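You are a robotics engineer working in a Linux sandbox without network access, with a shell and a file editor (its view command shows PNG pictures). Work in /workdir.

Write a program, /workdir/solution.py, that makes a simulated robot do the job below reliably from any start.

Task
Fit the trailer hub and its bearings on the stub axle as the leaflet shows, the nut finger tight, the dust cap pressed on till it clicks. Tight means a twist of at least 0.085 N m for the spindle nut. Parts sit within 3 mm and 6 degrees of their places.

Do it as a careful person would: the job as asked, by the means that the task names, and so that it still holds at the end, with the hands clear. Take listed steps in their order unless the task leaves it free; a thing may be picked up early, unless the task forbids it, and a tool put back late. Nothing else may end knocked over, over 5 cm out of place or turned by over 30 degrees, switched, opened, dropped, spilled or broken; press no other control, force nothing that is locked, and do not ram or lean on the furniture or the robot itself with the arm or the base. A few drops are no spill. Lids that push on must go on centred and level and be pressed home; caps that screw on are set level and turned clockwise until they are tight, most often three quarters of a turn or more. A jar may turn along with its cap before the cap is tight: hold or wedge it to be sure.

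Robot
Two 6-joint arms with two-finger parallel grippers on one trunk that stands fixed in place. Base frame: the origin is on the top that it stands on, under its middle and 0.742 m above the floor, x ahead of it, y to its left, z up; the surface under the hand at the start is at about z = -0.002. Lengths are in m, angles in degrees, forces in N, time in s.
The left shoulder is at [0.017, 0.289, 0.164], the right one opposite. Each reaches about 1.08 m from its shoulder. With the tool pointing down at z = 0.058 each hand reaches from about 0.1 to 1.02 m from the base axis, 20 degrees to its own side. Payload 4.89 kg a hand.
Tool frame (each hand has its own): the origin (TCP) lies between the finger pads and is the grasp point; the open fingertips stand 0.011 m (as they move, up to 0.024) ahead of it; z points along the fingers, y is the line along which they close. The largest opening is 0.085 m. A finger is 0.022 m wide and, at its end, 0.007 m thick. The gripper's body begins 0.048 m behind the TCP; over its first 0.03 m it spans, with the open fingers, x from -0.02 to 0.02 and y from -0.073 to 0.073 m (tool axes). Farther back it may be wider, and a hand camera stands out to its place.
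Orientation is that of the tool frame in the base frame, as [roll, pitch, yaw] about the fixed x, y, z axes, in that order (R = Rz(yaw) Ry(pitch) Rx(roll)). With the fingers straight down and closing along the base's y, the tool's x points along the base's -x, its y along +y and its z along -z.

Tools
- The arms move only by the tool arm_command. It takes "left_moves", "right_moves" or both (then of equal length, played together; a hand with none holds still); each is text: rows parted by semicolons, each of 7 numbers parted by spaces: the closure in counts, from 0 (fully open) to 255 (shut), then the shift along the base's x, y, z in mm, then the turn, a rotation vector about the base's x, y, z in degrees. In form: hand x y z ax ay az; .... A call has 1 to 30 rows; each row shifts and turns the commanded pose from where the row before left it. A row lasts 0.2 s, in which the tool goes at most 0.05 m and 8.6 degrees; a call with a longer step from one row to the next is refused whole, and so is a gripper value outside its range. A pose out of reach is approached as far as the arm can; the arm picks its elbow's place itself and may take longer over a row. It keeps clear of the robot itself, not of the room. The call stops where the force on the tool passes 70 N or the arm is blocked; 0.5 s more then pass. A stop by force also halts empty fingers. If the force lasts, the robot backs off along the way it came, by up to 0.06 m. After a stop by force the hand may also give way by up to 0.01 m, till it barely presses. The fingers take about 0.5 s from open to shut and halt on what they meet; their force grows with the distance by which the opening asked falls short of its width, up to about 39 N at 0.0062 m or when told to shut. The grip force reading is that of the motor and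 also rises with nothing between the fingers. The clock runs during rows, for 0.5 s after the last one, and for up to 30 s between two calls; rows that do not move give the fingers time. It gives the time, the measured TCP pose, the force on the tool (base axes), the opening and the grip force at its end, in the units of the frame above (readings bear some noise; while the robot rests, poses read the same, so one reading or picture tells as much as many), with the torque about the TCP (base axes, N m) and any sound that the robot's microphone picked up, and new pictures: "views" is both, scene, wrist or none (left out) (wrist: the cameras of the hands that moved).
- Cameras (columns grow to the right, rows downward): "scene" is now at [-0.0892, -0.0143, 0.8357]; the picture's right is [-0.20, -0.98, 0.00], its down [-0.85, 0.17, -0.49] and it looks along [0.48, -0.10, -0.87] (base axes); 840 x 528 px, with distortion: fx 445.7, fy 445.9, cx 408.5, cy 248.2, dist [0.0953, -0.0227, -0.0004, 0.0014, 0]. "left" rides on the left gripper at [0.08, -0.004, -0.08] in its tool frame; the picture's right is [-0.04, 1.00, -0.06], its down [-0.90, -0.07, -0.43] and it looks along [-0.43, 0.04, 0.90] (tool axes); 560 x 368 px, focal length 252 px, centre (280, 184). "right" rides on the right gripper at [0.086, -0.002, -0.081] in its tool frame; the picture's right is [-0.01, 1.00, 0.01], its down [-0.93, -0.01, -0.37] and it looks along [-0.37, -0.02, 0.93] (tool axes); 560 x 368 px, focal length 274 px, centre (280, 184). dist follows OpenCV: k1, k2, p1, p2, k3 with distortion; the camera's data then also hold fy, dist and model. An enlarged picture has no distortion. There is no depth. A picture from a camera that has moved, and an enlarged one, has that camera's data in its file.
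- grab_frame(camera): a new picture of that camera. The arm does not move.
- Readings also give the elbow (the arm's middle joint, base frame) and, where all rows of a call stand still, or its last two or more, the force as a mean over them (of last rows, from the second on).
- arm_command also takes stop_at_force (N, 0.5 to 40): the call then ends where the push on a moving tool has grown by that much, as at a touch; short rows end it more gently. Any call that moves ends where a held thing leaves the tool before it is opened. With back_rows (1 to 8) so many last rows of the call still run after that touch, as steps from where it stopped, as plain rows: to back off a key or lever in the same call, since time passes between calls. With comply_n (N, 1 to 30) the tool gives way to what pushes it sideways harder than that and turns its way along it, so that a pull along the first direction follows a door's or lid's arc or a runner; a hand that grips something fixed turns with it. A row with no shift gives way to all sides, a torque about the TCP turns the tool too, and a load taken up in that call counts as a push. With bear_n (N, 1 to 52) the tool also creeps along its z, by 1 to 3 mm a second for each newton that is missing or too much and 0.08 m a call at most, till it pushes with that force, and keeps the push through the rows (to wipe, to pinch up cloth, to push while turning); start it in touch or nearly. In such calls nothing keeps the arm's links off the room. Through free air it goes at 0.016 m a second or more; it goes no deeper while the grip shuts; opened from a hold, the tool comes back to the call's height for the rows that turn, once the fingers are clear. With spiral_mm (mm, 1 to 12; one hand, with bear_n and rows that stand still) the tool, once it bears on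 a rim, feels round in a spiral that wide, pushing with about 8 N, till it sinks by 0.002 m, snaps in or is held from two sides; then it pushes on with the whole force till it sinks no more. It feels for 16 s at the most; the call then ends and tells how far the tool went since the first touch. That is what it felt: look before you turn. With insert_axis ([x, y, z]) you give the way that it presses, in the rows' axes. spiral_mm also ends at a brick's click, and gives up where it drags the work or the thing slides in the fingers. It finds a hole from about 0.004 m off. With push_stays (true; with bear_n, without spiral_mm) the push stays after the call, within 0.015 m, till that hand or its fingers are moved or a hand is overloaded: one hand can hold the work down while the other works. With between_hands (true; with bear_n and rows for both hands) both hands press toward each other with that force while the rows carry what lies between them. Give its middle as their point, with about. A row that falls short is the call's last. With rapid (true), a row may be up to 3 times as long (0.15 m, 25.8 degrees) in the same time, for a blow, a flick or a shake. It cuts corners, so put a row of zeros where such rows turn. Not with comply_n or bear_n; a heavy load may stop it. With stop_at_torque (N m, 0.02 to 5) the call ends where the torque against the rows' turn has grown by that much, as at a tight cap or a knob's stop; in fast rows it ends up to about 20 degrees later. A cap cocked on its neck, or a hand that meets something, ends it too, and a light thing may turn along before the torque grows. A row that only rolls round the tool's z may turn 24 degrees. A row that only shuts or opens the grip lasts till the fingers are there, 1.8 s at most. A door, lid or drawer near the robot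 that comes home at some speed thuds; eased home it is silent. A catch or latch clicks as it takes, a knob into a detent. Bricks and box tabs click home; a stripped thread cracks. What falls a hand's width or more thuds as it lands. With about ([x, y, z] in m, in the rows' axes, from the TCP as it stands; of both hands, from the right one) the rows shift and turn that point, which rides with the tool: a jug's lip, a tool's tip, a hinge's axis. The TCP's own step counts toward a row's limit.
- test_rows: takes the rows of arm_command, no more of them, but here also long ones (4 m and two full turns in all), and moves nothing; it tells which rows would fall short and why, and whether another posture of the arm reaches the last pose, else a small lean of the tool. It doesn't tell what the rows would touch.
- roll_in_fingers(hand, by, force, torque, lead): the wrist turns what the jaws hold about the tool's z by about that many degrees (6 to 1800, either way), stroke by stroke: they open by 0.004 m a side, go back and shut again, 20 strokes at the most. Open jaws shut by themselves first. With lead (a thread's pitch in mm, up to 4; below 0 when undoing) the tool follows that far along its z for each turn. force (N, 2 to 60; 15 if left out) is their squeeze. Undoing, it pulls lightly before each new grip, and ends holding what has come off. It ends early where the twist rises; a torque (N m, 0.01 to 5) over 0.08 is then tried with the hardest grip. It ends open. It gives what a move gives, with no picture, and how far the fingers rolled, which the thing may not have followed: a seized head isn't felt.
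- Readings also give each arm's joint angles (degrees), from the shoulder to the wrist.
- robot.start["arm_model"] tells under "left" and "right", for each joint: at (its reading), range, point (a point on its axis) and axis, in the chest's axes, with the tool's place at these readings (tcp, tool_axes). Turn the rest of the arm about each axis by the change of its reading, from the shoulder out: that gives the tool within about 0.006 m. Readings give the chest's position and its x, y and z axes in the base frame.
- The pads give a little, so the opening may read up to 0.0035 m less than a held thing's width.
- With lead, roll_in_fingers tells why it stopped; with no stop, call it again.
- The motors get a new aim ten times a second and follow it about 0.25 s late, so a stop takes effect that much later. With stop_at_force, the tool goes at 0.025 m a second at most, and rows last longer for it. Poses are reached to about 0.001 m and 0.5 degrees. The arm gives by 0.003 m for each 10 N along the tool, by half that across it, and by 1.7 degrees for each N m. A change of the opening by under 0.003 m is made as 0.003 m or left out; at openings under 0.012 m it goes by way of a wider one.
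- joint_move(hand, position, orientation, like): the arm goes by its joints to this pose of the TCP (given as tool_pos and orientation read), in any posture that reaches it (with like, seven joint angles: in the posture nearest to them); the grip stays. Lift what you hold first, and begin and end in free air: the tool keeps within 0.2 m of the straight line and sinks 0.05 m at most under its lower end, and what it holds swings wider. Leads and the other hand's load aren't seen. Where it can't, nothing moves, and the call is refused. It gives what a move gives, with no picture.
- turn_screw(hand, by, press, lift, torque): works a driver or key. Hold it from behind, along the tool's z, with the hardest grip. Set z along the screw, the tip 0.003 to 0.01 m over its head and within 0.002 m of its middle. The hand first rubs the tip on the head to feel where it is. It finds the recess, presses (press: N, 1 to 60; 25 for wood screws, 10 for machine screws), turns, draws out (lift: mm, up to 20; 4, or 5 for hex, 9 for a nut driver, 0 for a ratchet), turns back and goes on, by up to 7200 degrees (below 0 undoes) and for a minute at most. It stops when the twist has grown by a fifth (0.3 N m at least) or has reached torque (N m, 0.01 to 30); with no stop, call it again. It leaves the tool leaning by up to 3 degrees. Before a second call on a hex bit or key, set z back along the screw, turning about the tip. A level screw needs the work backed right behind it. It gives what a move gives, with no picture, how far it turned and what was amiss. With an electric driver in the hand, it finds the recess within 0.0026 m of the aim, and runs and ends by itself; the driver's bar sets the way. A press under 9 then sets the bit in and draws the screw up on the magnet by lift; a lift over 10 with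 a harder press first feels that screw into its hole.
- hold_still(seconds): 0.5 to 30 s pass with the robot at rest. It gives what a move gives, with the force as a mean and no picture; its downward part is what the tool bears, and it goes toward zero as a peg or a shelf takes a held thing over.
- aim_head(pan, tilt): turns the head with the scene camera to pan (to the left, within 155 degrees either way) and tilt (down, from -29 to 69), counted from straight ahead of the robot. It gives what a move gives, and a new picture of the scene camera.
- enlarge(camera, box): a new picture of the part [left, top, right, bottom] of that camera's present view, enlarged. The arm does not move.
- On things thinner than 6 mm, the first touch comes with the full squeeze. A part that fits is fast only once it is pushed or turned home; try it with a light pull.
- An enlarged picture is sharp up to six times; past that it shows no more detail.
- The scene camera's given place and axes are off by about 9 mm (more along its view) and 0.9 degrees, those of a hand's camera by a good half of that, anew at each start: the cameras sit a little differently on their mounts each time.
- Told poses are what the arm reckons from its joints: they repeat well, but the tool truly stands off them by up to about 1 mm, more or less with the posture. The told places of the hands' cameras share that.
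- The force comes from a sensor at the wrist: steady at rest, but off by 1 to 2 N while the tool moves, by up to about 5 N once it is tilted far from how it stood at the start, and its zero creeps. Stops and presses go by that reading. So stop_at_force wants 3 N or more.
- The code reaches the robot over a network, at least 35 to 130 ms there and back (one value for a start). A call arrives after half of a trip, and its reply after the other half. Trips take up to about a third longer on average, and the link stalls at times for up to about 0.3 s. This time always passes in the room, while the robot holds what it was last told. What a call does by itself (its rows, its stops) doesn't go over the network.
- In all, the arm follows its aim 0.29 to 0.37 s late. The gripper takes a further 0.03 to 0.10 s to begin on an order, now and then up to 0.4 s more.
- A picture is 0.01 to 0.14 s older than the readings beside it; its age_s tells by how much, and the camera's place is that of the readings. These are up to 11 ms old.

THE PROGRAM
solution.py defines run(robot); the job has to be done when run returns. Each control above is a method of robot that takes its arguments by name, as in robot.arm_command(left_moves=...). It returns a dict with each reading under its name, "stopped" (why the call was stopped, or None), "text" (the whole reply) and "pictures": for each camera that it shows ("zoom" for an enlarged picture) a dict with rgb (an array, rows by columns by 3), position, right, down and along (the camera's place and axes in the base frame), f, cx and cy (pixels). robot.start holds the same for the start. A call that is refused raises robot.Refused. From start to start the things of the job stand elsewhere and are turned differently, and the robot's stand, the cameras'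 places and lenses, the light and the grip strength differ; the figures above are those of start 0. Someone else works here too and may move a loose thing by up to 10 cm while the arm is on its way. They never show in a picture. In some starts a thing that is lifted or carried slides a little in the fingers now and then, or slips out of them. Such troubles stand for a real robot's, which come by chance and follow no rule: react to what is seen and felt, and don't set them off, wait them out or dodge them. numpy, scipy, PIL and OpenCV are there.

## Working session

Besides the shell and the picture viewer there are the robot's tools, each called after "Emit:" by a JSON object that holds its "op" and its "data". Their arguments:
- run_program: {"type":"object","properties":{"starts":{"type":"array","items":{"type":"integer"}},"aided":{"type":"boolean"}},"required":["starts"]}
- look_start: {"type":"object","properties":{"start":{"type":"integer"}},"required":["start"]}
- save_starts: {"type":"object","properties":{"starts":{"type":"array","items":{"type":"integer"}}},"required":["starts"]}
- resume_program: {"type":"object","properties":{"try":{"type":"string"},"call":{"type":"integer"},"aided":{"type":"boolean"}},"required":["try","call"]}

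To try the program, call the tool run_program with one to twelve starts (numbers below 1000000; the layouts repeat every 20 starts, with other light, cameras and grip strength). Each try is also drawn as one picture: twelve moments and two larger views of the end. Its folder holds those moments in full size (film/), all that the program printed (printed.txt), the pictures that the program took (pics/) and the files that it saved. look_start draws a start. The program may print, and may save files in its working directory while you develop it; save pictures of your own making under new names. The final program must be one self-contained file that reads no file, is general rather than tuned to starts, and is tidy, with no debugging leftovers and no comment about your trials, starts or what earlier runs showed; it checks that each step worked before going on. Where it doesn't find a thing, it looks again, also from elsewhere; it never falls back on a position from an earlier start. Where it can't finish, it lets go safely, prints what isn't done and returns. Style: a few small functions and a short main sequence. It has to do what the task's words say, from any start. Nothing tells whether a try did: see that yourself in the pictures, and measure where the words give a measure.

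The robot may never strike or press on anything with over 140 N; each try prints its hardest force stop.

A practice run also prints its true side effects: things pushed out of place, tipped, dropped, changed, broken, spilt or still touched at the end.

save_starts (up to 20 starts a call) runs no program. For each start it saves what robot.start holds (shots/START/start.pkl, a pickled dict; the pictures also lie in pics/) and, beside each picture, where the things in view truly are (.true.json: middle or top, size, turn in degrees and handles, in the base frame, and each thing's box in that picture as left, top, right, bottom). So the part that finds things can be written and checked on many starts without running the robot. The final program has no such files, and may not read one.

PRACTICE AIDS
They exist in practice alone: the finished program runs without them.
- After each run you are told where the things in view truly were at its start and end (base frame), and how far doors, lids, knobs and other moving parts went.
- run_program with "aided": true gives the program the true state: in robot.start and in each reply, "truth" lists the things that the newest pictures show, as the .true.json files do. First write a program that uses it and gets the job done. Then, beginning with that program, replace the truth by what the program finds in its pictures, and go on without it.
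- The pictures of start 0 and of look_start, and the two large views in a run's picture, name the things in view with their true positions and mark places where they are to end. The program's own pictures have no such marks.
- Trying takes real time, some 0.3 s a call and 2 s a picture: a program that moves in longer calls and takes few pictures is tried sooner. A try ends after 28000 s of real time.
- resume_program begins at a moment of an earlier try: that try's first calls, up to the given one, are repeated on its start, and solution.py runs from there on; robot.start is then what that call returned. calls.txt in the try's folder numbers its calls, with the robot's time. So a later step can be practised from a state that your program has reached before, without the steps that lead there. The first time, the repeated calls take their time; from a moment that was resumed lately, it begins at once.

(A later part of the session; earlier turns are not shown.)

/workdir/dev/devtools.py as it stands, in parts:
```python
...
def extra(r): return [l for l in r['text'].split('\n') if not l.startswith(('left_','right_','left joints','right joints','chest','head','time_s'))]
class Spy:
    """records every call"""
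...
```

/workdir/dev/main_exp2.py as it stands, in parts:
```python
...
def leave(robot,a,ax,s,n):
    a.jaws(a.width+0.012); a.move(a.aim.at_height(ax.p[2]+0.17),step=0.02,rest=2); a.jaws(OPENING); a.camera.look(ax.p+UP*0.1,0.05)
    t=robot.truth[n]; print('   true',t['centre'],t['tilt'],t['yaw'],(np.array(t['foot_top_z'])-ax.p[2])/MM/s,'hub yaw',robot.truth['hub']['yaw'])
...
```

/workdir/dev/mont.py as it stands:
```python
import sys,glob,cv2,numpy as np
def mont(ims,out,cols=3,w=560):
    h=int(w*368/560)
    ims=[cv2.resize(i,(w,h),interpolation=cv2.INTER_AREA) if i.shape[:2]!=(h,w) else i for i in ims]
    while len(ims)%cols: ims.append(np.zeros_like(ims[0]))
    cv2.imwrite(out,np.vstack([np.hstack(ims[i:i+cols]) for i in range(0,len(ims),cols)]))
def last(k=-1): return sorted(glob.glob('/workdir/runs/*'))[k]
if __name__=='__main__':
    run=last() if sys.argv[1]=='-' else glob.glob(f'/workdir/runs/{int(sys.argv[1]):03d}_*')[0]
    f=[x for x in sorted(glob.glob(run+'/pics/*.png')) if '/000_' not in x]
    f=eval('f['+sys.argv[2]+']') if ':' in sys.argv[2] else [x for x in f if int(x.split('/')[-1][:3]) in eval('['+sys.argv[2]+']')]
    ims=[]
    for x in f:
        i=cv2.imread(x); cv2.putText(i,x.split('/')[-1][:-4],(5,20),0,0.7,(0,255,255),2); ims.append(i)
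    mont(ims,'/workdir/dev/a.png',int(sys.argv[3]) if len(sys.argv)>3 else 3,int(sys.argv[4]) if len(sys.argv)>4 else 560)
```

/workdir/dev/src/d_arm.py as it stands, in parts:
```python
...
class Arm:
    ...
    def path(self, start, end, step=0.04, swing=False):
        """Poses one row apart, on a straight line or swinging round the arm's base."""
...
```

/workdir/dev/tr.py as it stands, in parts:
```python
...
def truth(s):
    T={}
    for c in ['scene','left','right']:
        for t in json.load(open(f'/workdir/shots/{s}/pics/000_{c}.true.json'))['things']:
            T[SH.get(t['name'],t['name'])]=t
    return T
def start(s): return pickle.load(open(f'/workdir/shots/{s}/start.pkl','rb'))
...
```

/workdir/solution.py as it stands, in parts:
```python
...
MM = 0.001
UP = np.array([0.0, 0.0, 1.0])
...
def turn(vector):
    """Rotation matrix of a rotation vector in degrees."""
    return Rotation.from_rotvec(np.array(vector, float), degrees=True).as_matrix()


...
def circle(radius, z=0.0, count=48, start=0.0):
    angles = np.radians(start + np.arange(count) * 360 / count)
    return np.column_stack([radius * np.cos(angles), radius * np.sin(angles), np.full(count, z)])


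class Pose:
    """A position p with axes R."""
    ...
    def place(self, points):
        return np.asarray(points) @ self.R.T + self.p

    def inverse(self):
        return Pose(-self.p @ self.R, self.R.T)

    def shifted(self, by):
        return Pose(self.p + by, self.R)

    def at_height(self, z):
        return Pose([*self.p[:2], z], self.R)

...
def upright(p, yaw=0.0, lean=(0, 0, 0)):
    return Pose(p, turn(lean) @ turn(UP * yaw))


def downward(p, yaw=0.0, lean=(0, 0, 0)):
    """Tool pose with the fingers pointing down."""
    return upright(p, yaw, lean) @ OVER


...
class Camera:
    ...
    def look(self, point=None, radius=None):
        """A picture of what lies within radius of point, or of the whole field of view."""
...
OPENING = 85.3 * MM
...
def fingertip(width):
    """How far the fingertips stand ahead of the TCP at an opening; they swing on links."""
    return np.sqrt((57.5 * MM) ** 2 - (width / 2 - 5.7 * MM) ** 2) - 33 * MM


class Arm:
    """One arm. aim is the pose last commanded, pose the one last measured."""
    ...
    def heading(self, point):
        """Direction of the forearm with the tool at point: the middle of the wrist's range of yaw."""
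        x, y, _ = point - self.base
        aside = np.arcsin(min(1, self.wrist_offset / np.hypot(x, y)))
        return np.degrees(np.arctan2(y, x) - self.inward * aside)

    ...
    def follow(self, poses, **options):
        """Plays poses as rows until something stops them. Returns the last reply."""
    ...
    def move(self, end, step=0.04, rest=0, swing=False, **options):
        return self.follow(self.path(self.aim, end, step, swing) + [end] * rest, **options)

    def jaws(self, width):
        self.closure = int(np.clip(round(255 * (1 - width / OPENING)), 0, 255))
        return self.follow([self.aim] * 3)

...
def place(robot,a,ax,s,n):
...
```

Emit:
{"op": "run_program", "data": {"starts": [0], "aided": true}}

```text
start 0: the program ran to its end; ended at 192 s after 134 calls; force stops 0; side effects: hub nut is still touched; picture: runs/014_start0/film.png
truly, at the start (base frame, m): large taper bearing middle [0.484, 0.091, 0.006], turned 43.0 degrees; trailer hub middle [0.371, 0.231, 0.026], turned 8.0 degrees; small taper bearing middle [0.494, 0.001, 0.006], turned 172.0 degrees; thrust washer middle [0.281, -0.139, 0.018], turned -96.0 degrees; nut retainer middle [0.208, -0.33, 0.006], turned 77.0 degrees; spindle nut middle [0.508, -0.245, 0.004], turned -145.0 degrees; dust cap middle [0.515, 0.174, 0.021], turned 87.0 degrees; leaflet middle [0.677, -0.012, 0.137], turned -96.0 degrees
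truly, at the end (base frame, m): large taper bearing middle [0.339, 0.036, 0.051], turned 31.0 degrees; trailer hub middle [0.339, 0.035, 0.072], turned -5.0 degrees; small taper bearing middle [0.339, 0.036, 0.103], turned 164.0 degrees; thrust washer middle [0.141, -0.186, 0.0], turned 61.0 degrees; nut retainer middle [0.208, -0.33, 0.006], turned 77.0 degrees; spindle nut middle [0.339, 0.036, 0.125], turned -129.0 degrees; dust cap middle [0.515, 0.174, 0.021], turned 87.0 degrees; leaflet middle [0.677, -0.012, 0.137], turned -96.0 degrees
[ 0.3391  0.0354 -0.0014] -5.701918921887093 0.9981908386571318 [0.001  0.0026 0.0011] [-0.4526  0.1633 -0.0395]
touch [-0.564  -0.3015 23.4406] [ 1.  -0.5  0.2]
touch [-0.564  -0.3015 23.3406] [-0.1  0.5  5. ]
large bearing 0.86 0.84 w 0.0446 held [ 0.0398  0.2606 25.1599] [ 0.3536 -0.3615 25.0682] tilt [-0.  -0.1  0. ] F [ 0.  -0.5 -0.4]
   bottom at 61.1 True [ 0.3 -0.1 -0.1] [0.   0.09 0.01]
   true [0.339, 0.036, 0.051] 0 32.0 [44.4769 60.5059] hub yaw 8.0
hub 0.70 0.38 w 0.0554 held [-0.8985 -0.5721 47.0014] [ 1.4863  1.1314 52.4236] tilt [ 2.  -0.5  0. ] F [  1.2  -0.6 -15.4]
   bottom at 48.6 True [ -2.2   3.5 -14.7] [ 0.16  0.12 -0.01]
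   true [0.339, 0.035, 0.073] 1 -5.0 [ 45.4787 102.582 ] hub yaw -5.0
small bearing 0.85 0.83 w 0.04 held [ 1.1688  0.8552 30.6246] [ 1.339  -0.2037 30.3923] tilt [-0.3 -0.   0. ] F [ 0.  -0.8 -0.7]
   bottom at 101.2 True [ 0.6 -1.2 -3.4] [ 0.01  0.07 -0.01]
   bear 0 bottom at 101.2 [ 3.1 -1.   1.4] [0.07 0.04 0.  ] []
   bear 1 bottom at 101.2 [1.2 0.4 9. ] [0.1  0.05 0.04] []
   bear 2 bottom at 100.7 [-0.5 -1.  16. ] [0.   0.11 0.05] []
   bear 3 bottom at 100.6 [-1.5  3.2 24.6] [0.13 0.16 0.02] []
   bear 4 bottom at 98.2 [-2.9  0.9 25.7] [ 0.04  0.14 -0.01] []
   bear 5 bottom at 97.1 [-2.9  0.7 29.2] [0.11 0.17 0.05] []
   bear 6 bottom at 94.9 [-3.6  1.  31.1] [0.05 0.14 0.13] []
   bear 7 bottom at 94.7 [-5.8  3.6 39.3] [0.04 0.32 0.1 ] []
   true [0.339, 0.036, 0.103] 5 164.0 [ 94.5675 113.6019] hub yaw -5.0
washer 0.77 0.00 w 0.0 held [-0.5579  0.1406 23.8772] [-0.5579  0.1406 23.8772] tilt [-0.1 -0.1  0. ] F [ 0.6 -0.4  0.2]
   bottom at 134.6 True [ 0.7 -0.6  0.6] [0.07 0.09 0.01]
   true [0.141, -0.186, 0.0] 180 61.0 [-0.6047  3.4026] hub yaw -5.0
nut 0.74 0.81 w 0.0266 held [-0.5689 -0.5063 26.772 ] [-0.7272  0.001  26.9098] tilt [-0.  -0.3  0. ] F [ 0.2 -0.4  0.4]
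   bottom at 121.9 True [ 0.4 -0.4  0.2] [0.06 0.04 0.01]
```

```bash
cd /workdir/runs/014_start0 && grep -n -A42 '# small' trace.txt | cut -c1-215 | sed -n '10,43p'; cd /workdir; python3 - <<'E'
import sys; sys.path.insert(0,'dev')
from mont import *
d='runs/014_start0/'
f=sorted(glob.glob(d+'pics/*.png'))
print([x.split('/')[-1] for x in f])
E
```

```text
79-76 114.4 arm_command l n1 g94 [0.0, 0.0, -40.0, 0.0, 0.0, 0.0] {'stop_at_force': 6} -> [0.4946, -0.0016, 0.0288] [179.8, 0.2, 148.1] [0.7, -0.1, 0.3] [0.01, 0.1, 0.02] 0.0544  
80-77 116.0 arm_command l n3 g255 [0.0, 0.0, 0.0, 0.0, 0.0, 0.0]  -> [0.4947, -0.0016, 0.0291] [179.8, 0.3, 148.1] [0.2, 0.3, 0.2] [-0.02, 0.08, 0.01] 0.04  
81-78 117.8 arm_command l n6 g255 [0.0, 0.0, 200.8, 0.0, 0.0, 0.0]  -> [0.495, -0.0012, 0.2307] [179.7, 0.3, 148.1] [0.9, 0.0, -0.7] [0.0, 0.12, -0.01] 0.04  
82-79 119.5 arm_command l n5 g255 [-155.3, 35.6, 0.0, 0.0, 0.0, -6.7]  -> [0.3393, 0.034, 0.2302] [179.9, 0.5, 141.5] [0.5, -0.5, -0.5] [0.09, 0.08, 0.0] 0.04  
83-80 121.1 arm_command l n5 g255 [0.0, 0.0, -58.0, 0.0, 0.0, 0.0]  -> [0.3399, 0.0338, 0.1726] [179.9, 0.5, 141.5] [0.0, -0.8, -0.7] [0.11, 0.02, 0.0] 0.04  
84-81  enlarge  {'camera': 'left', 'box': [198, 176, 370, 288]} ->   
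85-82 122.4 arm_command l n3 g255 [0.1, 1.1, 0.0, 0.0, 0.0, 0.0]  -> [0.3401, 0.0349, 0.1723] [179.9, 0.5, 141.5] [0.1, -0.5, -0.3] [0.08, 0.01, 0.0] 0.04  
86-83 125.1 arm_command l n3 g255 [0.0, 0.0, -105.0, 0.0, 0.0, 0.0] {'stop_at_force': 10} -> [0.3403, 0.0349, 0.13] [179.9, 0.5, 141.5] [0.7, -1.7, -2.5] [0.08, 0.01, 0.02] 0.04 stopped in row 2 (left hand): the for
87-84 126.4 arm_command l n3 g255 [0.0, 0.0, 0.0, 0.0, 0.0, 0.0]  -> [0.3403, 0.0349, 0.13] [179.9, 0.5, 141.5] [0.6, -1.2, -3.4] [0.01, 0.07, -0.01] 0.04  
88-85 127.8 arm_command l n4 g255 [0.0, 0.0, -3.0, 0.0, 0.0, 0.0]  -> [0.3403, 0.0349, 0.13] [179.9, 0.6, 141.5] [3.1, -1.0, 1.4] [0.07, 0.04, 0.0] 0.04  
89-86 129.2 arm_command l n4 g255 [0.0, 0.0, -3.0, 0.0, 0.0, 0.0]  -> [0.3403, 0.0349, 0.13] [179.9, 0.6, 141.6] [1.2, 0.4, 9.0] [0.1, 0.05, 0.04] 0.04  
90-87 130.7 arm_command l n4 g255 [0.0, 0.0, -3.0, 0.0, 0.0, 0.0]  -> [0.3402, 0.0349, 0.1295] [180.0, 0.8, 141.5] [-0.5, -1.0, 16.0] [0.0, 0.11, 0.05] 0.04  
91-88 132.1 arm_command l n4 g255 [0.0, 0.0, -3.0, 0.0, 0.0, 0.0]  -> [0.3402, 0.0347, 0.1294] [179.8, 0.7, 141.5] [-1.5, 3.2, 24.6] [0.13, 0.16, 0.02] 0.04  
92-89 133.5 arm_command l n4 g255 [0.0, 0.0, -3.0, 0.0, 0.0, 0.0]  -> [0.3405, 0.0348, 0.127] [180.0, 0.8, 141.5] [-2.9, 0.9, 25.7] [0.04, 0.14, -0.01] 0.04  
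93-90 135.0 arm_command l n4 g255 [0.0, 0.0, -3.0, 0.0, 0.0, 0.0]  -> [0.3406, 0.0346, 0.1259] [-180.0, 0.8, 141.6] [-2.9, 0.7, 29.2] [0.11, 0.17, 0.05] 0.0396  
94-91 136.4 arm_command l n4 g255 [0.0, 0.0, -3.0, 0.0, 0.0, 0.0]  -> [0.3411, 0.0343, 0.1237] [-180.0, 0.9, 141.7] [-3.6, 1.0, 31.1] [0.05, 0.14, 0.13] 0.0396  
95-92 137.8 arm_command l n4 g255 [0.0, 0.0, -3.0, 0.0, 0.0, 0.0]  -> [0.3412, 0.0343, 0.1235] [-179.8, 0.8, 141.7] [-5.8, 3.6, 39.3] [0.04, 0.32, 0.1] 0.0396  
96-93 139.7 arm_command l n3 g101 [0.0, 0.0, 0.0, 0.0, 0.0, 0.0]  -> [0.3412, 0.0344, 0.1235] [-179.8, 0.8, 141.7] [0.3, 0.0, 0.0] [0.01, 0.05, 0.02] 0.0515  
97-94 141.5 arm_command l n6 g101 [0.0, 0.0, 62.6, 0.0, 0.0, 0.0]  -> [0.3401, 0.0356, 0.1703] [180.0, 0.1, 141.2] [0.1, -0.5, -0.1] [0.08, 0.0, -0.01] 0.0515  
98-95 142.9 arm_command l n3 g0 [0.0, 0.0, 0.0, 0.0, 0.0, 0.0]  -> [0.3402, 0.0356, 0.1703] [180.0, 0.1, 141.2] [0.0, -0.2, -0.3] [0.04, -0.01, -0.01] 0.0853  
99-96  enlarge  {'camera': 'left', 'box': [162, 114, 388, 262]} ->   
100-# washer
101-97 144.2 arm_command l n3 g0 [0.0, 0.0, 0.0, 0.0, 0.0, 0.0]  -> [0.3402, 0.0356, 0.1703] [180.0, 0.1, 141.2] [0.3, -0.4, -0.1] [0.06, 0.05, -0.01] 0.0853  
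102-98 145.3 arm_command l n2 g0 [0.0, 0.0, 61.4, 0.0, 0.0, 0.0]  -> [0.3401, 0.0355, 0.2315] [180.0, 0.2, 141.2] [0.5, -0.1, -0.5] [0.03, 0.08, 0.0] 0.0853  
103-99 146.9 arm_command l n5 g0 [-59.3, -173.9, 0.0, 0.3, 0.4, -17.7]  -> [0.2799, -0.1389, 0.2313] [-180.0, -0.5, 123.6] [0.1, -0.5, -0.3] [0.06, 0.03, 0.01] 0.0853  
104-100 148.9 arm_command l n7 g0 [0.0, 0.0, -132.0, 0.0, 0.0, 0.0]  -> [0.2807, -0.1385, 0.0991] [-179.8, -0.3, 123.6] [0.4, -0.2, 0.1] [0.03, 0.07, 0.01] 0.0853  
105-101  enlarge  {'camera': 'left', 'box': [0, 0, 560, 368]} ->   
106-102  enlarge  {'camera': 'left', 'box': [211, 142, 342, 227]} ->   
107-103 150.5 arm_command l n3 g103 [0.0, 0.0, 0.0, 0.0, 0.0, 0.0]  -> [0.2807, -0.1385, 0.0991] [-179.8, -0.3, 123.6] [0.7, -0.5, 0.0] [0.08, 0.1, 0.01] 0.0511  
108-104 151.4 arm_command l n1 g103 [0.8, -1.1, -19.0, 0.0, 0.0, 0.0]  -> [0.2815, -0.14, 0.0809] [-179.8, -0.4, 123.6] [0.3, -0.4, 0.3] [0.06, 0.03, 0.02] 0.0511  
109-105 153.6 arm_command l n2 g103 [0.0, 0.0, -40.0, 0.0, 0.0, 0.0] {'stop_at_force': 6} -> [0.2815, -0.1399, 0.0404] [-179.8, -0.4, 123.6] [0.4, -0.8, 0.0] [0.12, 0.05, 0.02] 0.0511  
110-106 155.0 arm_command l n3 g255 [0.0, 0.0, 0.0, 0.0, 0.0, 0.0]  -> [0.2815, -0.1398, 0.0408] [-179.8, -0.4, 123.6] [0.6, -0.4, -0.5] [0.07, 0.1, 0.02] 0.0364  
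111-107 156.6 arm_command l n5 g255 [0.0, 0.0, 191.0, 0.0, 0.0, 0.0]  -> [0.2811, -0.1397, 0.2318] [-179.8, 0.0, 123.6] [0.8, -0.7, -0.5] [0.11, 0.13, 0.0] 0.0 stopped in row 5 (left hand): the held thing left the t
112-108 158.2 arm_command l n5 g255 [58.0, 175.1, -1.8, 0.1, -0.1, 17.9]  -> [0.3396, 0.0356, 0.2297] [-179.7, 0.1, 141.5] [0.3, -0.6, -0.6] [0.09, 0.04, 0.0] 0.0  
['000_left.png', '000_right.png', '000_scene.png', '001_left.png', '002_right.png', '010_zoom.png', '012_zoom.png', '015_zoom.png', '017_zoom.png', '020_zoom.png', '022_zoom.png', '037_zoom.png', '038_zoom.png', '048_zoom.png', '057_zoom.png', '063_zoom.png', '064_zoom.png', '074_zoom.png', '083_zoom.png', '089_zoom.png', '090_zoom.png', '099_zoom.png', '117_zoom.png', '123_zoom.png', '124_zoom.png', '133_zoom.png', '141_zoom.png', '147_zoom.png', '148_zoom.png', '157_zoom.png']
```

```bash
cd /workdir; for d in runs/00*; do echo $d $(ls $d/pics/*.png | wc -l); done; python3 dev/mont.py 14 74,83,99,117 2 700
```

```text
runs/002_start0 15
runs/004_start0 17
runs/005_start0 14
runs/006_start0 3
runs/007_start10 7
runs/008_start0 55
runs/009_start1 8
```

View /workdir/dev/a.png

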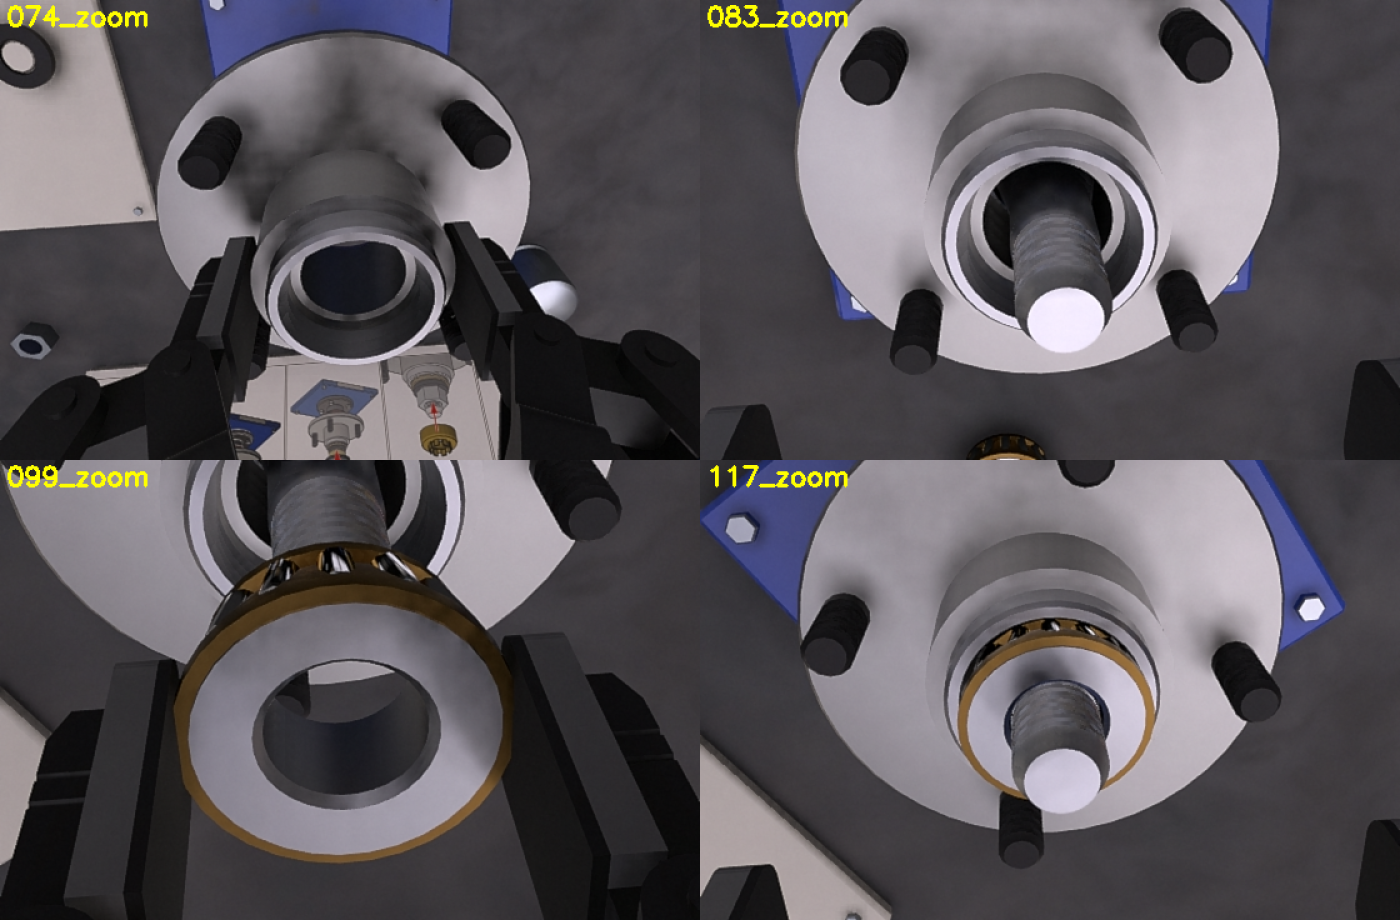

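```bash
cd /workdir; sed -n '78,86p' runs/014_start0/calls.txt | cut -c1-150; python3 - <<'E'
import pickle
s=pickle.load(open('/workdir/shots/0/start.pkl','rb'))
m={k:{'point':[list(map(float,p)) for p in v['point']]} for k,v in s['arm_model'].items() if k in('left','right')}
open('/workdir/dev/resume.py','w').write(f'''MODEL={m}
def resumed(robot,side='left',closure=255):
    a=Arm(robot,side,dict(robot.start,arm_model=MODEL)); a.closure=closure; return a
''')
E
cat > dev/main_r1.py <<'E'
def run(robot):
    robot=Spy(robot); a=resumed(robot); n='small bearing'
    def st(t): print(t,'%.1f'%(a.pose.p[2]/MM-30.4+1.6),(a.pose.place([0.0013,-0.0002,0.0304])[:2]/MM-[339.1,35.4]).round(2),a.force,a.torque)
    a.move(a.aim.shifted(-UP*0.055),stop_at_force=4); a.follow([a.aim]*3); st('touch')
    c=a.aim.shifted(-UP*0.002)
    for r in (0.0007,0.0014):
      for d in circle(r,0,6):
        a.move(c.shifted(d),rest=2); st(str((d/MM).round(1)))
    a.move(c.shifted(-UP*0.01),stop_at_force=4); a.follow([a.aim]*3); st('touch')
    a.jaws(0.05); a.move(a.aim.at_height(0.17),rest=2); a.camera.look(np.array([.339,.035,.1]),0.04); print(robot.truth[n])
E
cd dev; cat src/*.py devtools.py resume.py main_r1.py > ../solution.py
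```

```text
78 117.8 s arm_command
79 119.5 s arm_command
80 121.1 s arm_command
81 121.2 s enlarge
82 122.4 s arm_command
83 125.1 s arm_command
84 126.4 s arm_command
85 127.8 s arm_command
86 129.2 s arm_command
```

Emit:
{"op": "resume_program", "data": {"try": "014_start0", "call": 82, "aided": true}}

```text
start 0: the program ran to its end; ended at 146 s after 20 calls; force stops 0; side effects: none; picture: runs/015_start0/film.png
truly, at the start (base frame, m): large taper bearing middle [0.484, 0.091, 0.006], turned 43.0 degrees; trailer hub middle [0.371, 0.231, 0.026], turned 8.0 degrees; small taper bearing middle [0.494, 0.001, 0.006], turned 172.0 degrees; thrust washer middle [0.281, -0.139, 0.018], turned -96.0 degrees; nut retainer middle [0.208, -0.33, 0.006], turned 77.0 degrees; spindle nut middle [0.508, -0.245, 0.004], turned -145.0 degrees; dust cap middle [0.515, 0.174, 0.021], turned 87.0 degrees; leaflet middle [0.677, -0.012, 0.137], turned -96.0 degrees
truly, at the end (base frame, m): trailer hub middle [0.339, 0.035, 0.073], turned -5.0 degrees; small taper bearing middle [0.339, 0.036, 0.108], turned 165.0 degrees; thrust washer middle [0.281, -0.139, 0.018], turned -96.0 degrees; nut retainer middle [0.208, -0.33, 0.006], turned 77.0 degrees; spindle nut middle [0.508, -0.245, 0.004], turned -145.0 degrees; dust cap middle [0.515, 0.174, 0.021], turned 87.0 degrees; leaflet middle [0.677, -0.012, 0.137], turned -96.0 degrees
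touch 103.7 [0.1  0.33] [ 1.4 -1.6 -2.2] [0.12 0.04 0.01]
[0.7 0.  0. ] 103.7 [0.1  0.33] [ 0.  -0.4  2.8] [0.13 0.08 0.01]
[0.4 0.6 0. ] 103.7 [0.13 0.35] [-0.4 -3.7  2.7] [0.09 0.07 0.01]
[-0.3  0.6  0. ] 103.7 [0.15 0.42] [ 3.  -4.6  2.4] [0.02 0.03 0.02]
[-0.7  0.   0. ] 103.7 [0.08 0.36] [ 3.3 -1.6  2.6] [0.09 0.   0.01]
[-0.4 -0.6  0. ] 103.7 [0.11 0.4 ] [ 3.3 -1.8  2.4] [0.12 0.02 0.01]
[ 0.4 -0.6  0. ] 103.6 [0.1  0.43] [ 0.2 -0.8  3.1] [0.16 0.05 0.02]
[1.4 0.  0. ] 103.6 [0.08 0.35] [-2.3  0.7  3.9] [0.12 0.21 0.02]
[0.7 1.2 0. ] 103.6 [0.13 0.45] [-0.2 -3.8  2.9] [0.09 0.14 0.  ]
[-0.7  1.2  0. ] 103.6 [0.12 0.38] [ 2.7 -4.6  2.3] [-0.02  0.01  0.03]
[-1.4  0.   0. ] 103.6 [0.08 0.36] [ 3.4 -1.6  2.5] [0.09 0.03 0.03]
[-0.7 -1.2  0. ] 103.5 [0.14 0.42] [3.5 1.5 2.7] [ 0.2  -0.02  0.01]
[ 0.7 -1.2  0. ] 103.5 [0.11 0.27] [-1.7  3.1  3.8] [0.24 0.17 0.  ]
touch 102.6 [ 0.42 -0.05] [ 1.2  2.4 -2.3] [0.14 0.08 0.  ]
{'name': 'small taper bearing', 'centre': [0.339, 0.036, 0.108], 'size': [0.04, 0.04, 0.016], 'yaw': 165.0, 'tilt': 0, 'foot_top_z': [0.1, 0.116]}
```

View /workdir/runs/014_start0/film.png

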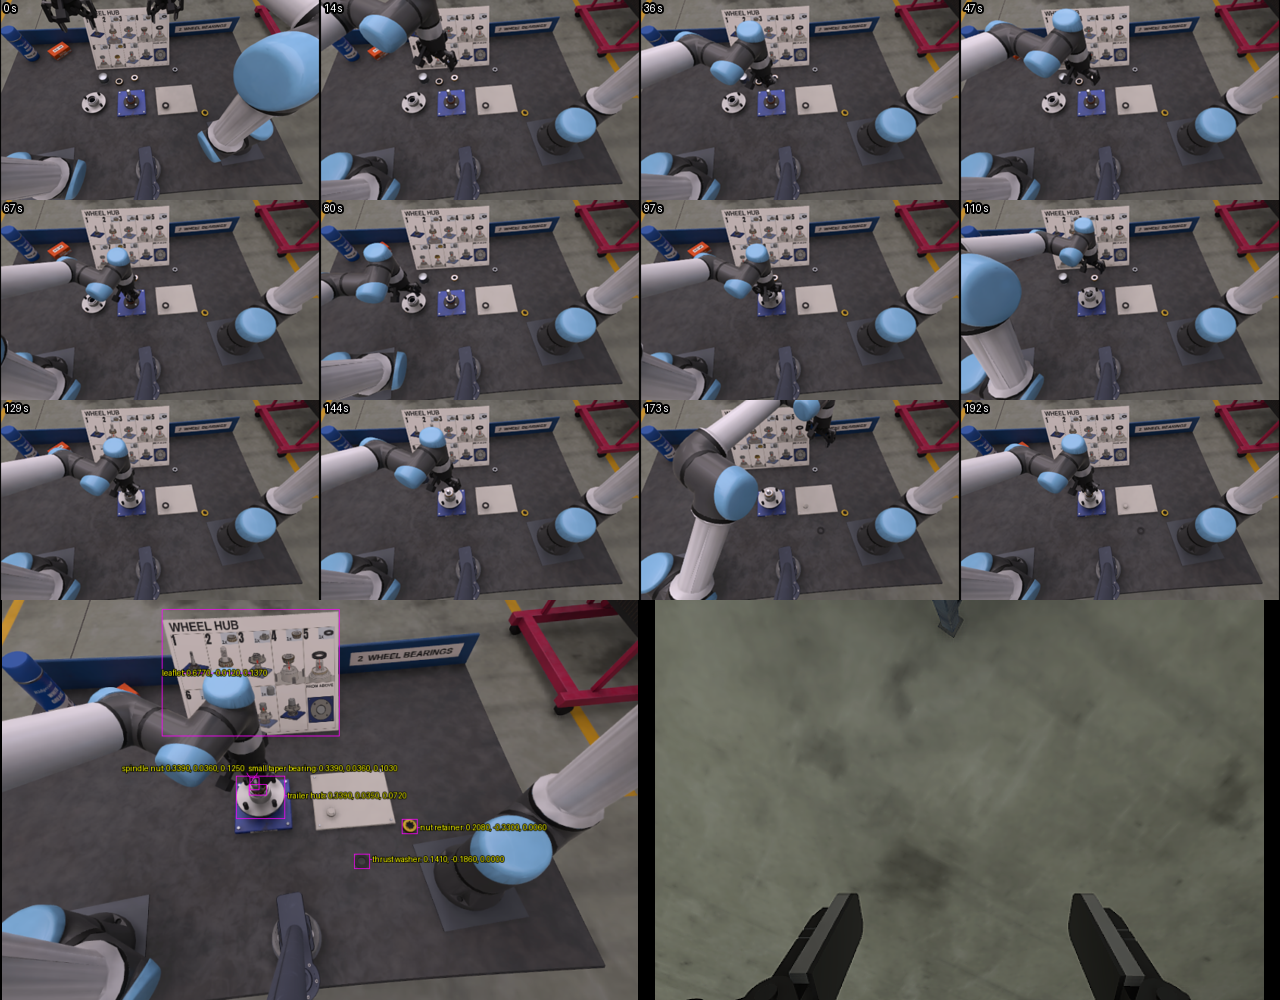

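```bash
cd /workdir; ls runs/002_start0/pics/*.png runs/004_start0/pics/*.png runs/005_start0/pics/*.png | xargs -n1 basename | tr '\n' ' '; python3 dev/mont.py 4 0: 5 300; ls dev/*.png
```

```text
000_left.png 000_right.png 000_scene.png 001_left.png 001_right.png 001_scene.png 002_zoom.png 003_zoom.png 004_zoom.png 005_zoom.png 006_zoom.png 007_zoom.png 008_zoom.png 009_zoom.png 010_zoom.png 000_left.png 000_right.png 000_scene.png 001_left.png 002_right.png 015_left.png 016_zoom.png 018_left.png 019_zoom.png 022_left.png 023_zoom.png 025_left.png 026_zoom.png 029_left.png 030_zoom.png 032_left.png 033_zoom.png 000_left.png 000_right.png 000_scene.png 001_left.png 002_right.png 009_left.png 013_left.png 019_left.png 024_left.png 025_zoom.png 029_zoom.png 036_zoom.png 041_zoom.png 046_zoom.png dev/a.png
dev/b.png
dev/m0.png
dev/m1.png
dev/m2.png
dev/m3.png
dev/m4.png
```

View /workdir/dev/a.png

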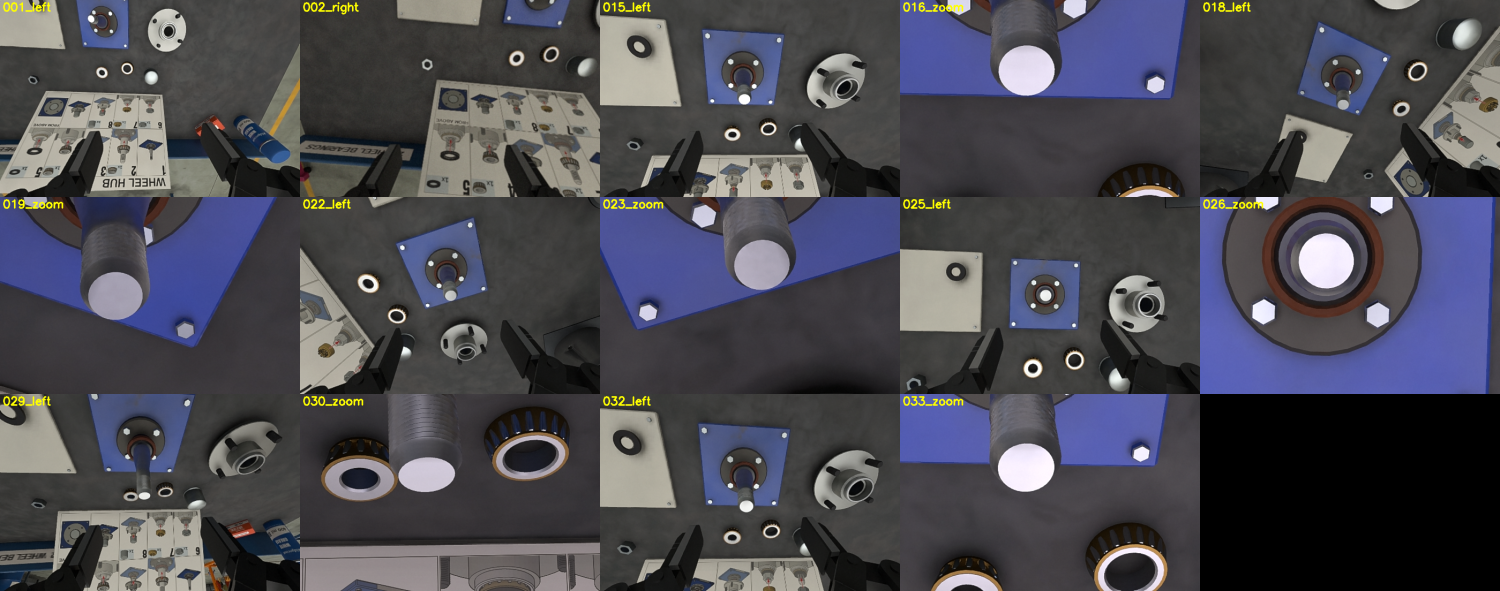

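```bash
cd /workdir; python3 - <<'E'
import sys; sys.path.insert(0,'dev')
from mont import *
f=sorted(glob.glob('runs/002_start0/pics/*zoom.png'))+sorted(glob.glob('runs/005_start0/pics/*zoom.png'))
ims=[]
for x in f:
    i=cv2.imread(x); cv2.putText(i,x[5:8]+x[-13:-9],(5,40),0,1.5,(0,255,255),3); ims.append(i)
mont(ims,'dev/b.png',5,260)
E
```

```text
(no output)
```

View /workdir/dev/b.png

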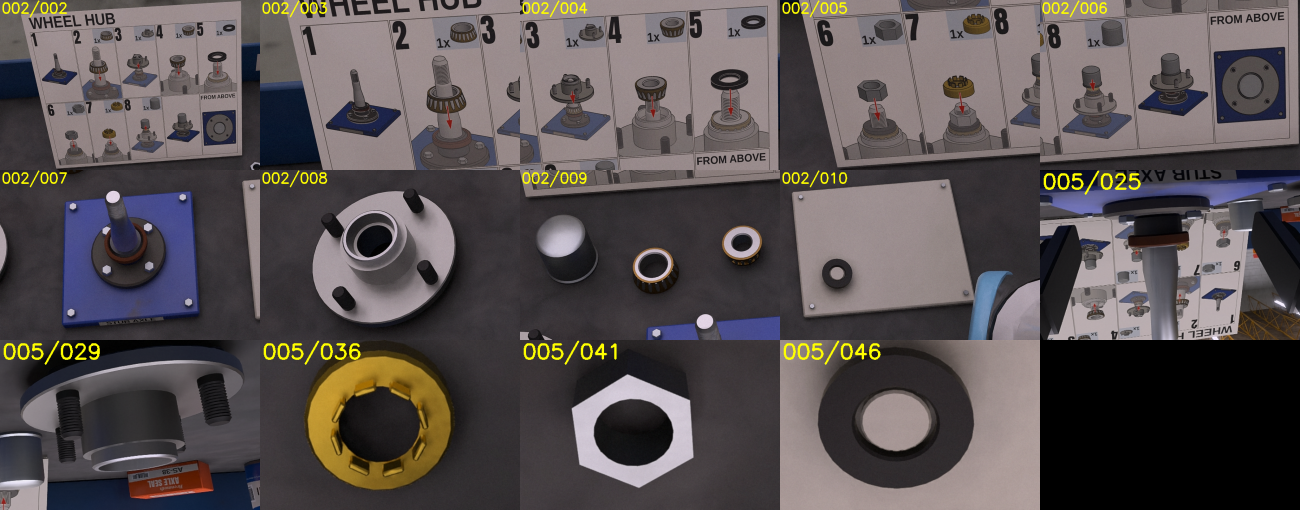

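```bash
cd /workdir; python3 - <<'E'
import cv2,numpy as np
a=cv2.imread('runs/002_start0/pics/004_zoom.png')[180:480,290:820]; b=cv2.imread('runs/002_start0/pics/005_zoom.png')[200:500,170:700]
c=cv2.imread('runs/005_start0/pics/024_left.png')[::-1,::-1]
im=cv2.resize(np.vstack([a,b]),None,fx=1.6,fy=1.6,interpolation=cv2.INTER_CUBIC)
c=cv2.resize(c[40:280,220:340],None,fx=4,fy=4,interpolation=cv2.INTER_CUBIC)
cv2.imwrite('dev/b.png',np.hstack([cv2.convertScaleAbs(im,alpha=1.5),c]))
E
```

```text
(no output)
```

View /workdir/dev/b.png

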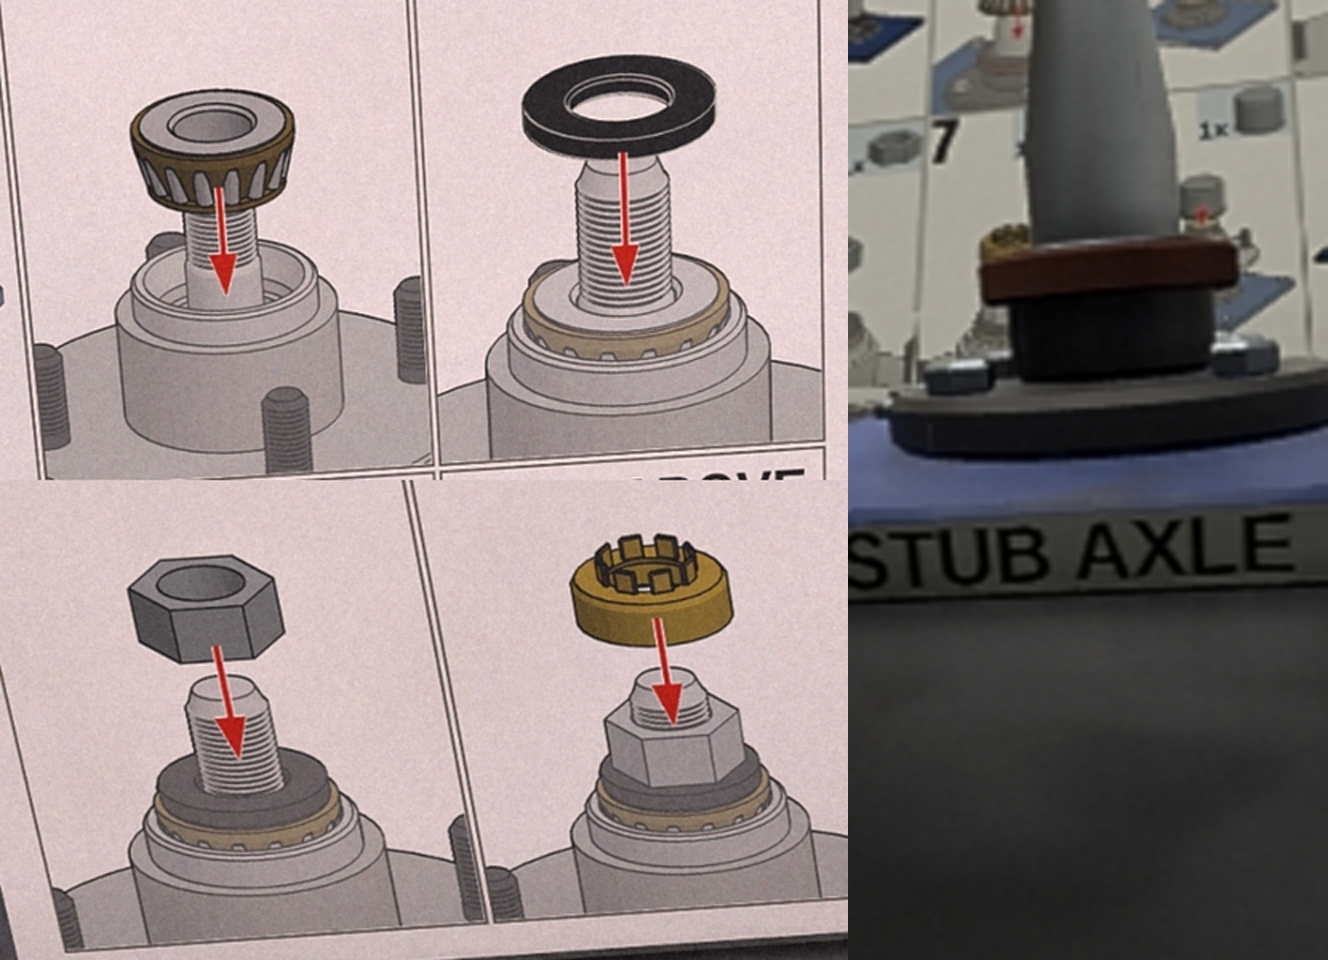

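```bash
cd /workdir; cat > dev/main_r1.py <<'E'
def run(robot):
    robot=Spy(robot); a=resumed(robot); n='small bearing'
    def st(t): print(t,'%.1f'%(a.pose.p[2]/MM-30.4+1.6),(a.pose.place([0.0013,-0.0002,0.0304])[:2]/MM-[339.1,35.4]).round(2),a.force,a.torque)
    a.move(a.aim.shifted(-UP*0.034),stop_at_force=4); a.follow([a.aim]*3); st('touch')
    a.jaws(0.05); a.move(a.aim.at_height(0.17),rest=2); a.camera.look(np.array([.339,.035,.1]),0.04); print(robot.truth[n],robot.truth['hub'])
E
cd dev; cat src/*.py devtools.py resume.py main_r1.py > ../solution.py
```

```text
(no output)
```

Emit:
{"op": "resume_program", "data": {"try": "014_start0", "call": 82, "aided": true}}

```text
start 0: the program ran to its end; ended at 128 s after 6 calls; force stops 0; side effects: none; picture: runs/016_start0/film.png
truly, at the start (base frame, m): large taper bearing middle [0.484, 0.091, 0.006], turned 43.0 degrees; trailer hub middle [0.371, 0.231, 0.026], turned 8.0 degrees; small taper bearing middle [0.494, 0.001, 0.006], turned 172.0 degrees; thrust washer middle [0.281, -0.139, 0.018], turned -96.0 degrees; nut retainer middle [0.208, -0.33, 0.006], turned 77.0 degrees; spindle nut middle [0.508, -0.245, 0.004], turned -145.0 degrees; dust cap middle [0.515, 0.174, 0.021], turned 87.0 degrees; leaflet middle [0.677, -0.012, 0.137], turned -96.0 degrees
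truly, at the end (base frame, m): trailer hub middle [0.339, 0.035, 0.073], turned -5.0 degrees; small taper bearing middle [0.338, 0.036, 0.109], turned 164.0 degrees; thrust washer middle [0.281, -0.139, 0.018], turned -96.0 degrees; nut retainer middle [0.208, -0.33, 0.006], turned 77.0 degrees; spindle nut middle [0.508, -0.245, 0.004], turned -145.0 degrees; dust cap middle [0.515, 0.174, 0.021], turned 87.0 degrees; leaflet middle [0.677, -0.012, 0.137], turned -96.0 degrees
touch 109.3 [-0.2   0.73] [ 0.7 -0.4  0. ] [0.06 0.1  0.01]
{'name': 'small taper bearing', 'centre': [0.338, 0.036, 0.109], 'size': [0.04, 0.04, 0.016], 'yaw': 164.0, 'tilt': 4, 'foot_top_z': [0.099, 0.118]} {'name': 'trailer hub', 'centre': [0.339, 0.035, 0.073], 'size': [0.124, 0.124, 0.056], 'yaw': -5.0, 'tilt': 1, 'foot_top_z': [0.044, 0.101]}
```

```bash
cd /workdir; cat > dev/main_r1.py <<'E'
def run(robot):
    robot=Spy(robot); a=resumed(robot); n='small bearing'
    def st(t): print(t,'%.1f'%(a.pose.p[2]/MM-30.4+1.6),(a.pose.place([0.0013,-0.0002,0.0304])[:2]/MM-[339.1,35.4]).round(2),a.force,a.torque)
    a.move(a.aim.shifted(-UP*0.054),stop_at_force=4); a.follow([a.aim]*3); st('touch')
    c=Pose([0.3391,0.0354,0])
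    for k in range(8):
        a.move((c@Pose(R=turn(UP*(20 if k%2 else -20)))@c.inverse()@a.aim).shifted(-UP*0.002),rest=2); st('twist')
    a.jaws(0.05); a.move(a.aim.at_height(0.17),rest=2); a.camera.look(np.array([.339,.035,.1]),0.04); print(robot.truth[n],robot.truth['hub'])
E
cd dev; cat src/*.py devtools.py resume.py main_r1.py > ../solution.py
```

```text
(no output)
```

Emit:
{"op": "resume_program", "data": {"try": "014_start0", "call": 82, "aided": true}}

```text
start 0: the program ran to its end; ended at 143 s after 14 calls; force stops 0; side effects: none; picture: runs/017_start0/film.png
truly, at the start (base frame, m): large taper bearing middle [0.484, 0.091, 0.006], turned 43.0 degrees; trailer hub middle [0.371, 0.231, 0.026], turned 8.0 degrees; small taper bearing middle [0.494, 0.001, 0.006], turned 172.0 degrees; thrust washer middle [0.281, -0.139, 0.018], turned -96.0 degrees; nut retainer middle [0.208, -0.33, 0.006], turned 77.0 degrees; spindle nut middle [0.508, -0.245, 0.004], turned -145.0 degrees; dust cap middle [0.515, 0.174, 0.021], turned 87.0 degrees; leaflet middle [0.677, -0.012, 0.137], turned -96.0 degrees
truly, at the end (base frame, m): trailer hub middle [0.339, 0.036, 0.072], turned -5.0 degrees; small taper bearing middle [0.339, 0.036, 0.1], turned 164.0 degrees; thrust washer middle [0.281, -0.139, 0.018], turned -96.0 degrees; nut retainer middle [0.208, -0.33, 0.006], turned 77.0 degrees; spindle nut middle [0.508, -0.245, 0.004], turned -145.0 degrees; dust cap middle [0.515, 0.174, 0.021], turned 87.0 degrees; leaflet middle [0.677, -0.012, 0.137], turned -96.0 degrees
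touch 102.3 [0.1  0.23] [ 1.8 -2.  -5.6] [ 0.07 -0.02  0.02]
twist 103.2 [-0.21  0.26] [ 2.6 -1.8  1.1] [ 0.09  0.08 -0.01]
twist 101.3 [-0.32  0.13] [0.4 0.2 2.4] [ 0.    0.08 -0.01]
twist 99.4 [0.18 0.3 ] [ 0.3 -0.5  2.5] [0.   0.08 0.1 ]
twist 97.8 [-0.21  0.16] [0.4 0.  5. ] [ 0.03  0.09 -0.08]
twist 96.1 [-0.14  0.42] [0.2 0.  5. ] [0.   0.11 0.11]
twist 94.7 [0.38 0.12] [-1.3 -1.4  7.1] [-0.01  0.08 -0.1 ]
twist 94.5 [ 0.13 -0.03] [-0.4  0.2 10.7] [0.03 0.26 0.14]
twist 94.5 [0.01 0.23] [-1.9  1.6 15.6] [ 0.16  0.14 -0.18]
{'name': 'small taper bearing', 'centre': [0.339, 0.036, 0.1], 'size': [0.04, 0.04, 0.016], 'yaw': 164.0, 'tilt': 0, 'foot_top_z': [0.092, 0.108]} {'name': 'trailer hub', 'centre': [0.339, 0.036, 0.072], 'size': [0.124, 0.124, 0.056], 'yaw': -5.0, 'tilt': 0, 'foot_top_z': [0.044, 0.1]}
```

```bash
cd /workdir/dev; sed '/^def run/,$d' main_exp2.py > exp2lib.py; cat > main_r1.py <<'E'
def run(robot):
    robot=Spy(robot); a=resumed(robot,closure=106); n='small bearing'
    a.camera.fix=Pose([0.001,0.0026,0.0011],turn([-0.4526,0.1633,-0.0395])); ax=upright([0.3391,0.0354,-0.002],-5.7); s=1
    def st(t): print(t,'%.1f'%((a.pose.p[2]-fingertip(a.width))/MM+2),a.force,a.torque,a.width)
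    a.jaws(0.023); a.move(downward(ax.p+UP*0.16,a.heading(ax.p))); a.move(a.aim.shifted(-UP*0.05),stop_at_force=5); a.follow([a.aim]*3); st('touch')
    for k in range(5):
        r=a.move(a.aim.shifted(-UP*0.003),rest=2); st('push'); print(extra(r))
    a.move(a.aim.at_height(0.17),rest=2); a.jaws(OPENING); a.camera.look(np.array([.339,.035,.1]),0.04); print(robot.truth[n],robot.truth['hub'])
    a.move(a.aim.at_height(0.3)); a.camera.look()
    place(robot,a,ax,s,'washer'); leave(robot,a,ax,s,'washer')
    place(robot,a,ax,s,'nut')
E
cat src/*.py devtools.py resume.py exp2lib.py main_r1.py > ../solution.py
```

```text
(no output)
```

Emit:
{"op": "resume_program", "data": {"try": "017_start0", "call": 95, "aided": true}}

```text
start 0: the program ran to its end; ended at 210 s after 53 calls; force stops 0; side effects: hub nut is still touched; picture: runs/018_start0/film.png
truly, at the start (base frame, m): large taper bearing middle [0.484, 0.091, 0.006], turned 43.0 degrees; trailer hub middle [0.371, 0.231, 0.026], turned 8.0 degrees; small taper bearing middle [0.494, 0.001, 0.006], turned 172.0 degrees; thrust washer middle [0.281, -0.139, 0.018], turned -96.0 degrees; nut retainer middle [0.208, -0.33, 0.006], turned 77.0 degrees; spindle nut middle [0.508, -0.245, 0.004], turned -145.0 degrees; dust cap middle [0.515, 0.174, 0.021], turned 87.0 degrees; leaflet middle [0.677, -0.012, 0.137], turned -96.0 degrees
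truly, at the end (base frame, m): trailer hub middle [0.339, 0.036, 0.072], turned -5.0 degrees; small taper bearing middle [0.339, 0.036, 0.097], turned 164.0 degrees; thrust washer middle [0.338, 0.036, 0.107], turned -79.0 degrees; nut retainer middle [0.208, -0.33, 0.006], turned 77.0 degrees; spindle nut middle [0.339, 0.036, 0.125], turned -128.0 degrees; dust cap middle [0.515, 0.174, 0.021], turned 87.0 degrees; leaflet middle [0.677, -0.012, 0.137], turned -96.0 degrees
touch 109.8 [0.4 0.  0.1] [0.02 0.06 0.  ] 0.0227
push 109.8 [-1.3  1.3  7.9] [0.06 0.1  0.  ] 0.0227
[]
push 108.6 [-1.8  1.4 12.3] [0.14 0.17 0.01] 0.0227
[]
push 107.4 [-3.4  2.  16.5] [0.12 0.18 0.01] 0.0227
[]
push 107.3 [-4.6  0.8 22.8] [0.15 0.22 0.02] 0.0238
[]
push 107.3 [-6.2  2.2 30.3] [0.13 0.29 0.01] 0.0238
[]
{'name': 'small taper bearing', 'centre': [0.339, 0.036, 0.097], 'size': [0.04, 0.04, 0.016], 'yaw': 164.0, 'tilt': 0, 'foot_top_z': [0.089, 0.105]} {'name': 'trailer hub', 'centre': [0.339, 0.036, 0.072], 'size': [0.124, 0.124, 0.056], 'yaw': -5.0, 'tilt': 0, 'foot_top_z': [0.044, 0.1]}
washer 0.74 0.78 w 0.0364 held [-0.1968 -0.7898 22.2058] [-1.0406 -0.1314 22.5424] tilt [ 0.1 -0.2  0. ] F [ 0.  -0.3 -0.4]
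   bottom at 108.5 True [ 0.9 -0.6  0.5] [0.05 0.1  0.01]
   true [0.338, 0.036, 0.107] 0 -79.0 [107. 111.] hub yaw -5.0
nut 0.75 0.75 w 0.0266 held [-0.8086  0.2331 27.0574] [-0.663  -0.4504 27.2256] tilt [0. 0. 0.] F [ 0.9 -0.2  0.1]
   bottom at 121.8 True [ 1.  -0.3  0.3] [0.06 0.14 0.02]
```

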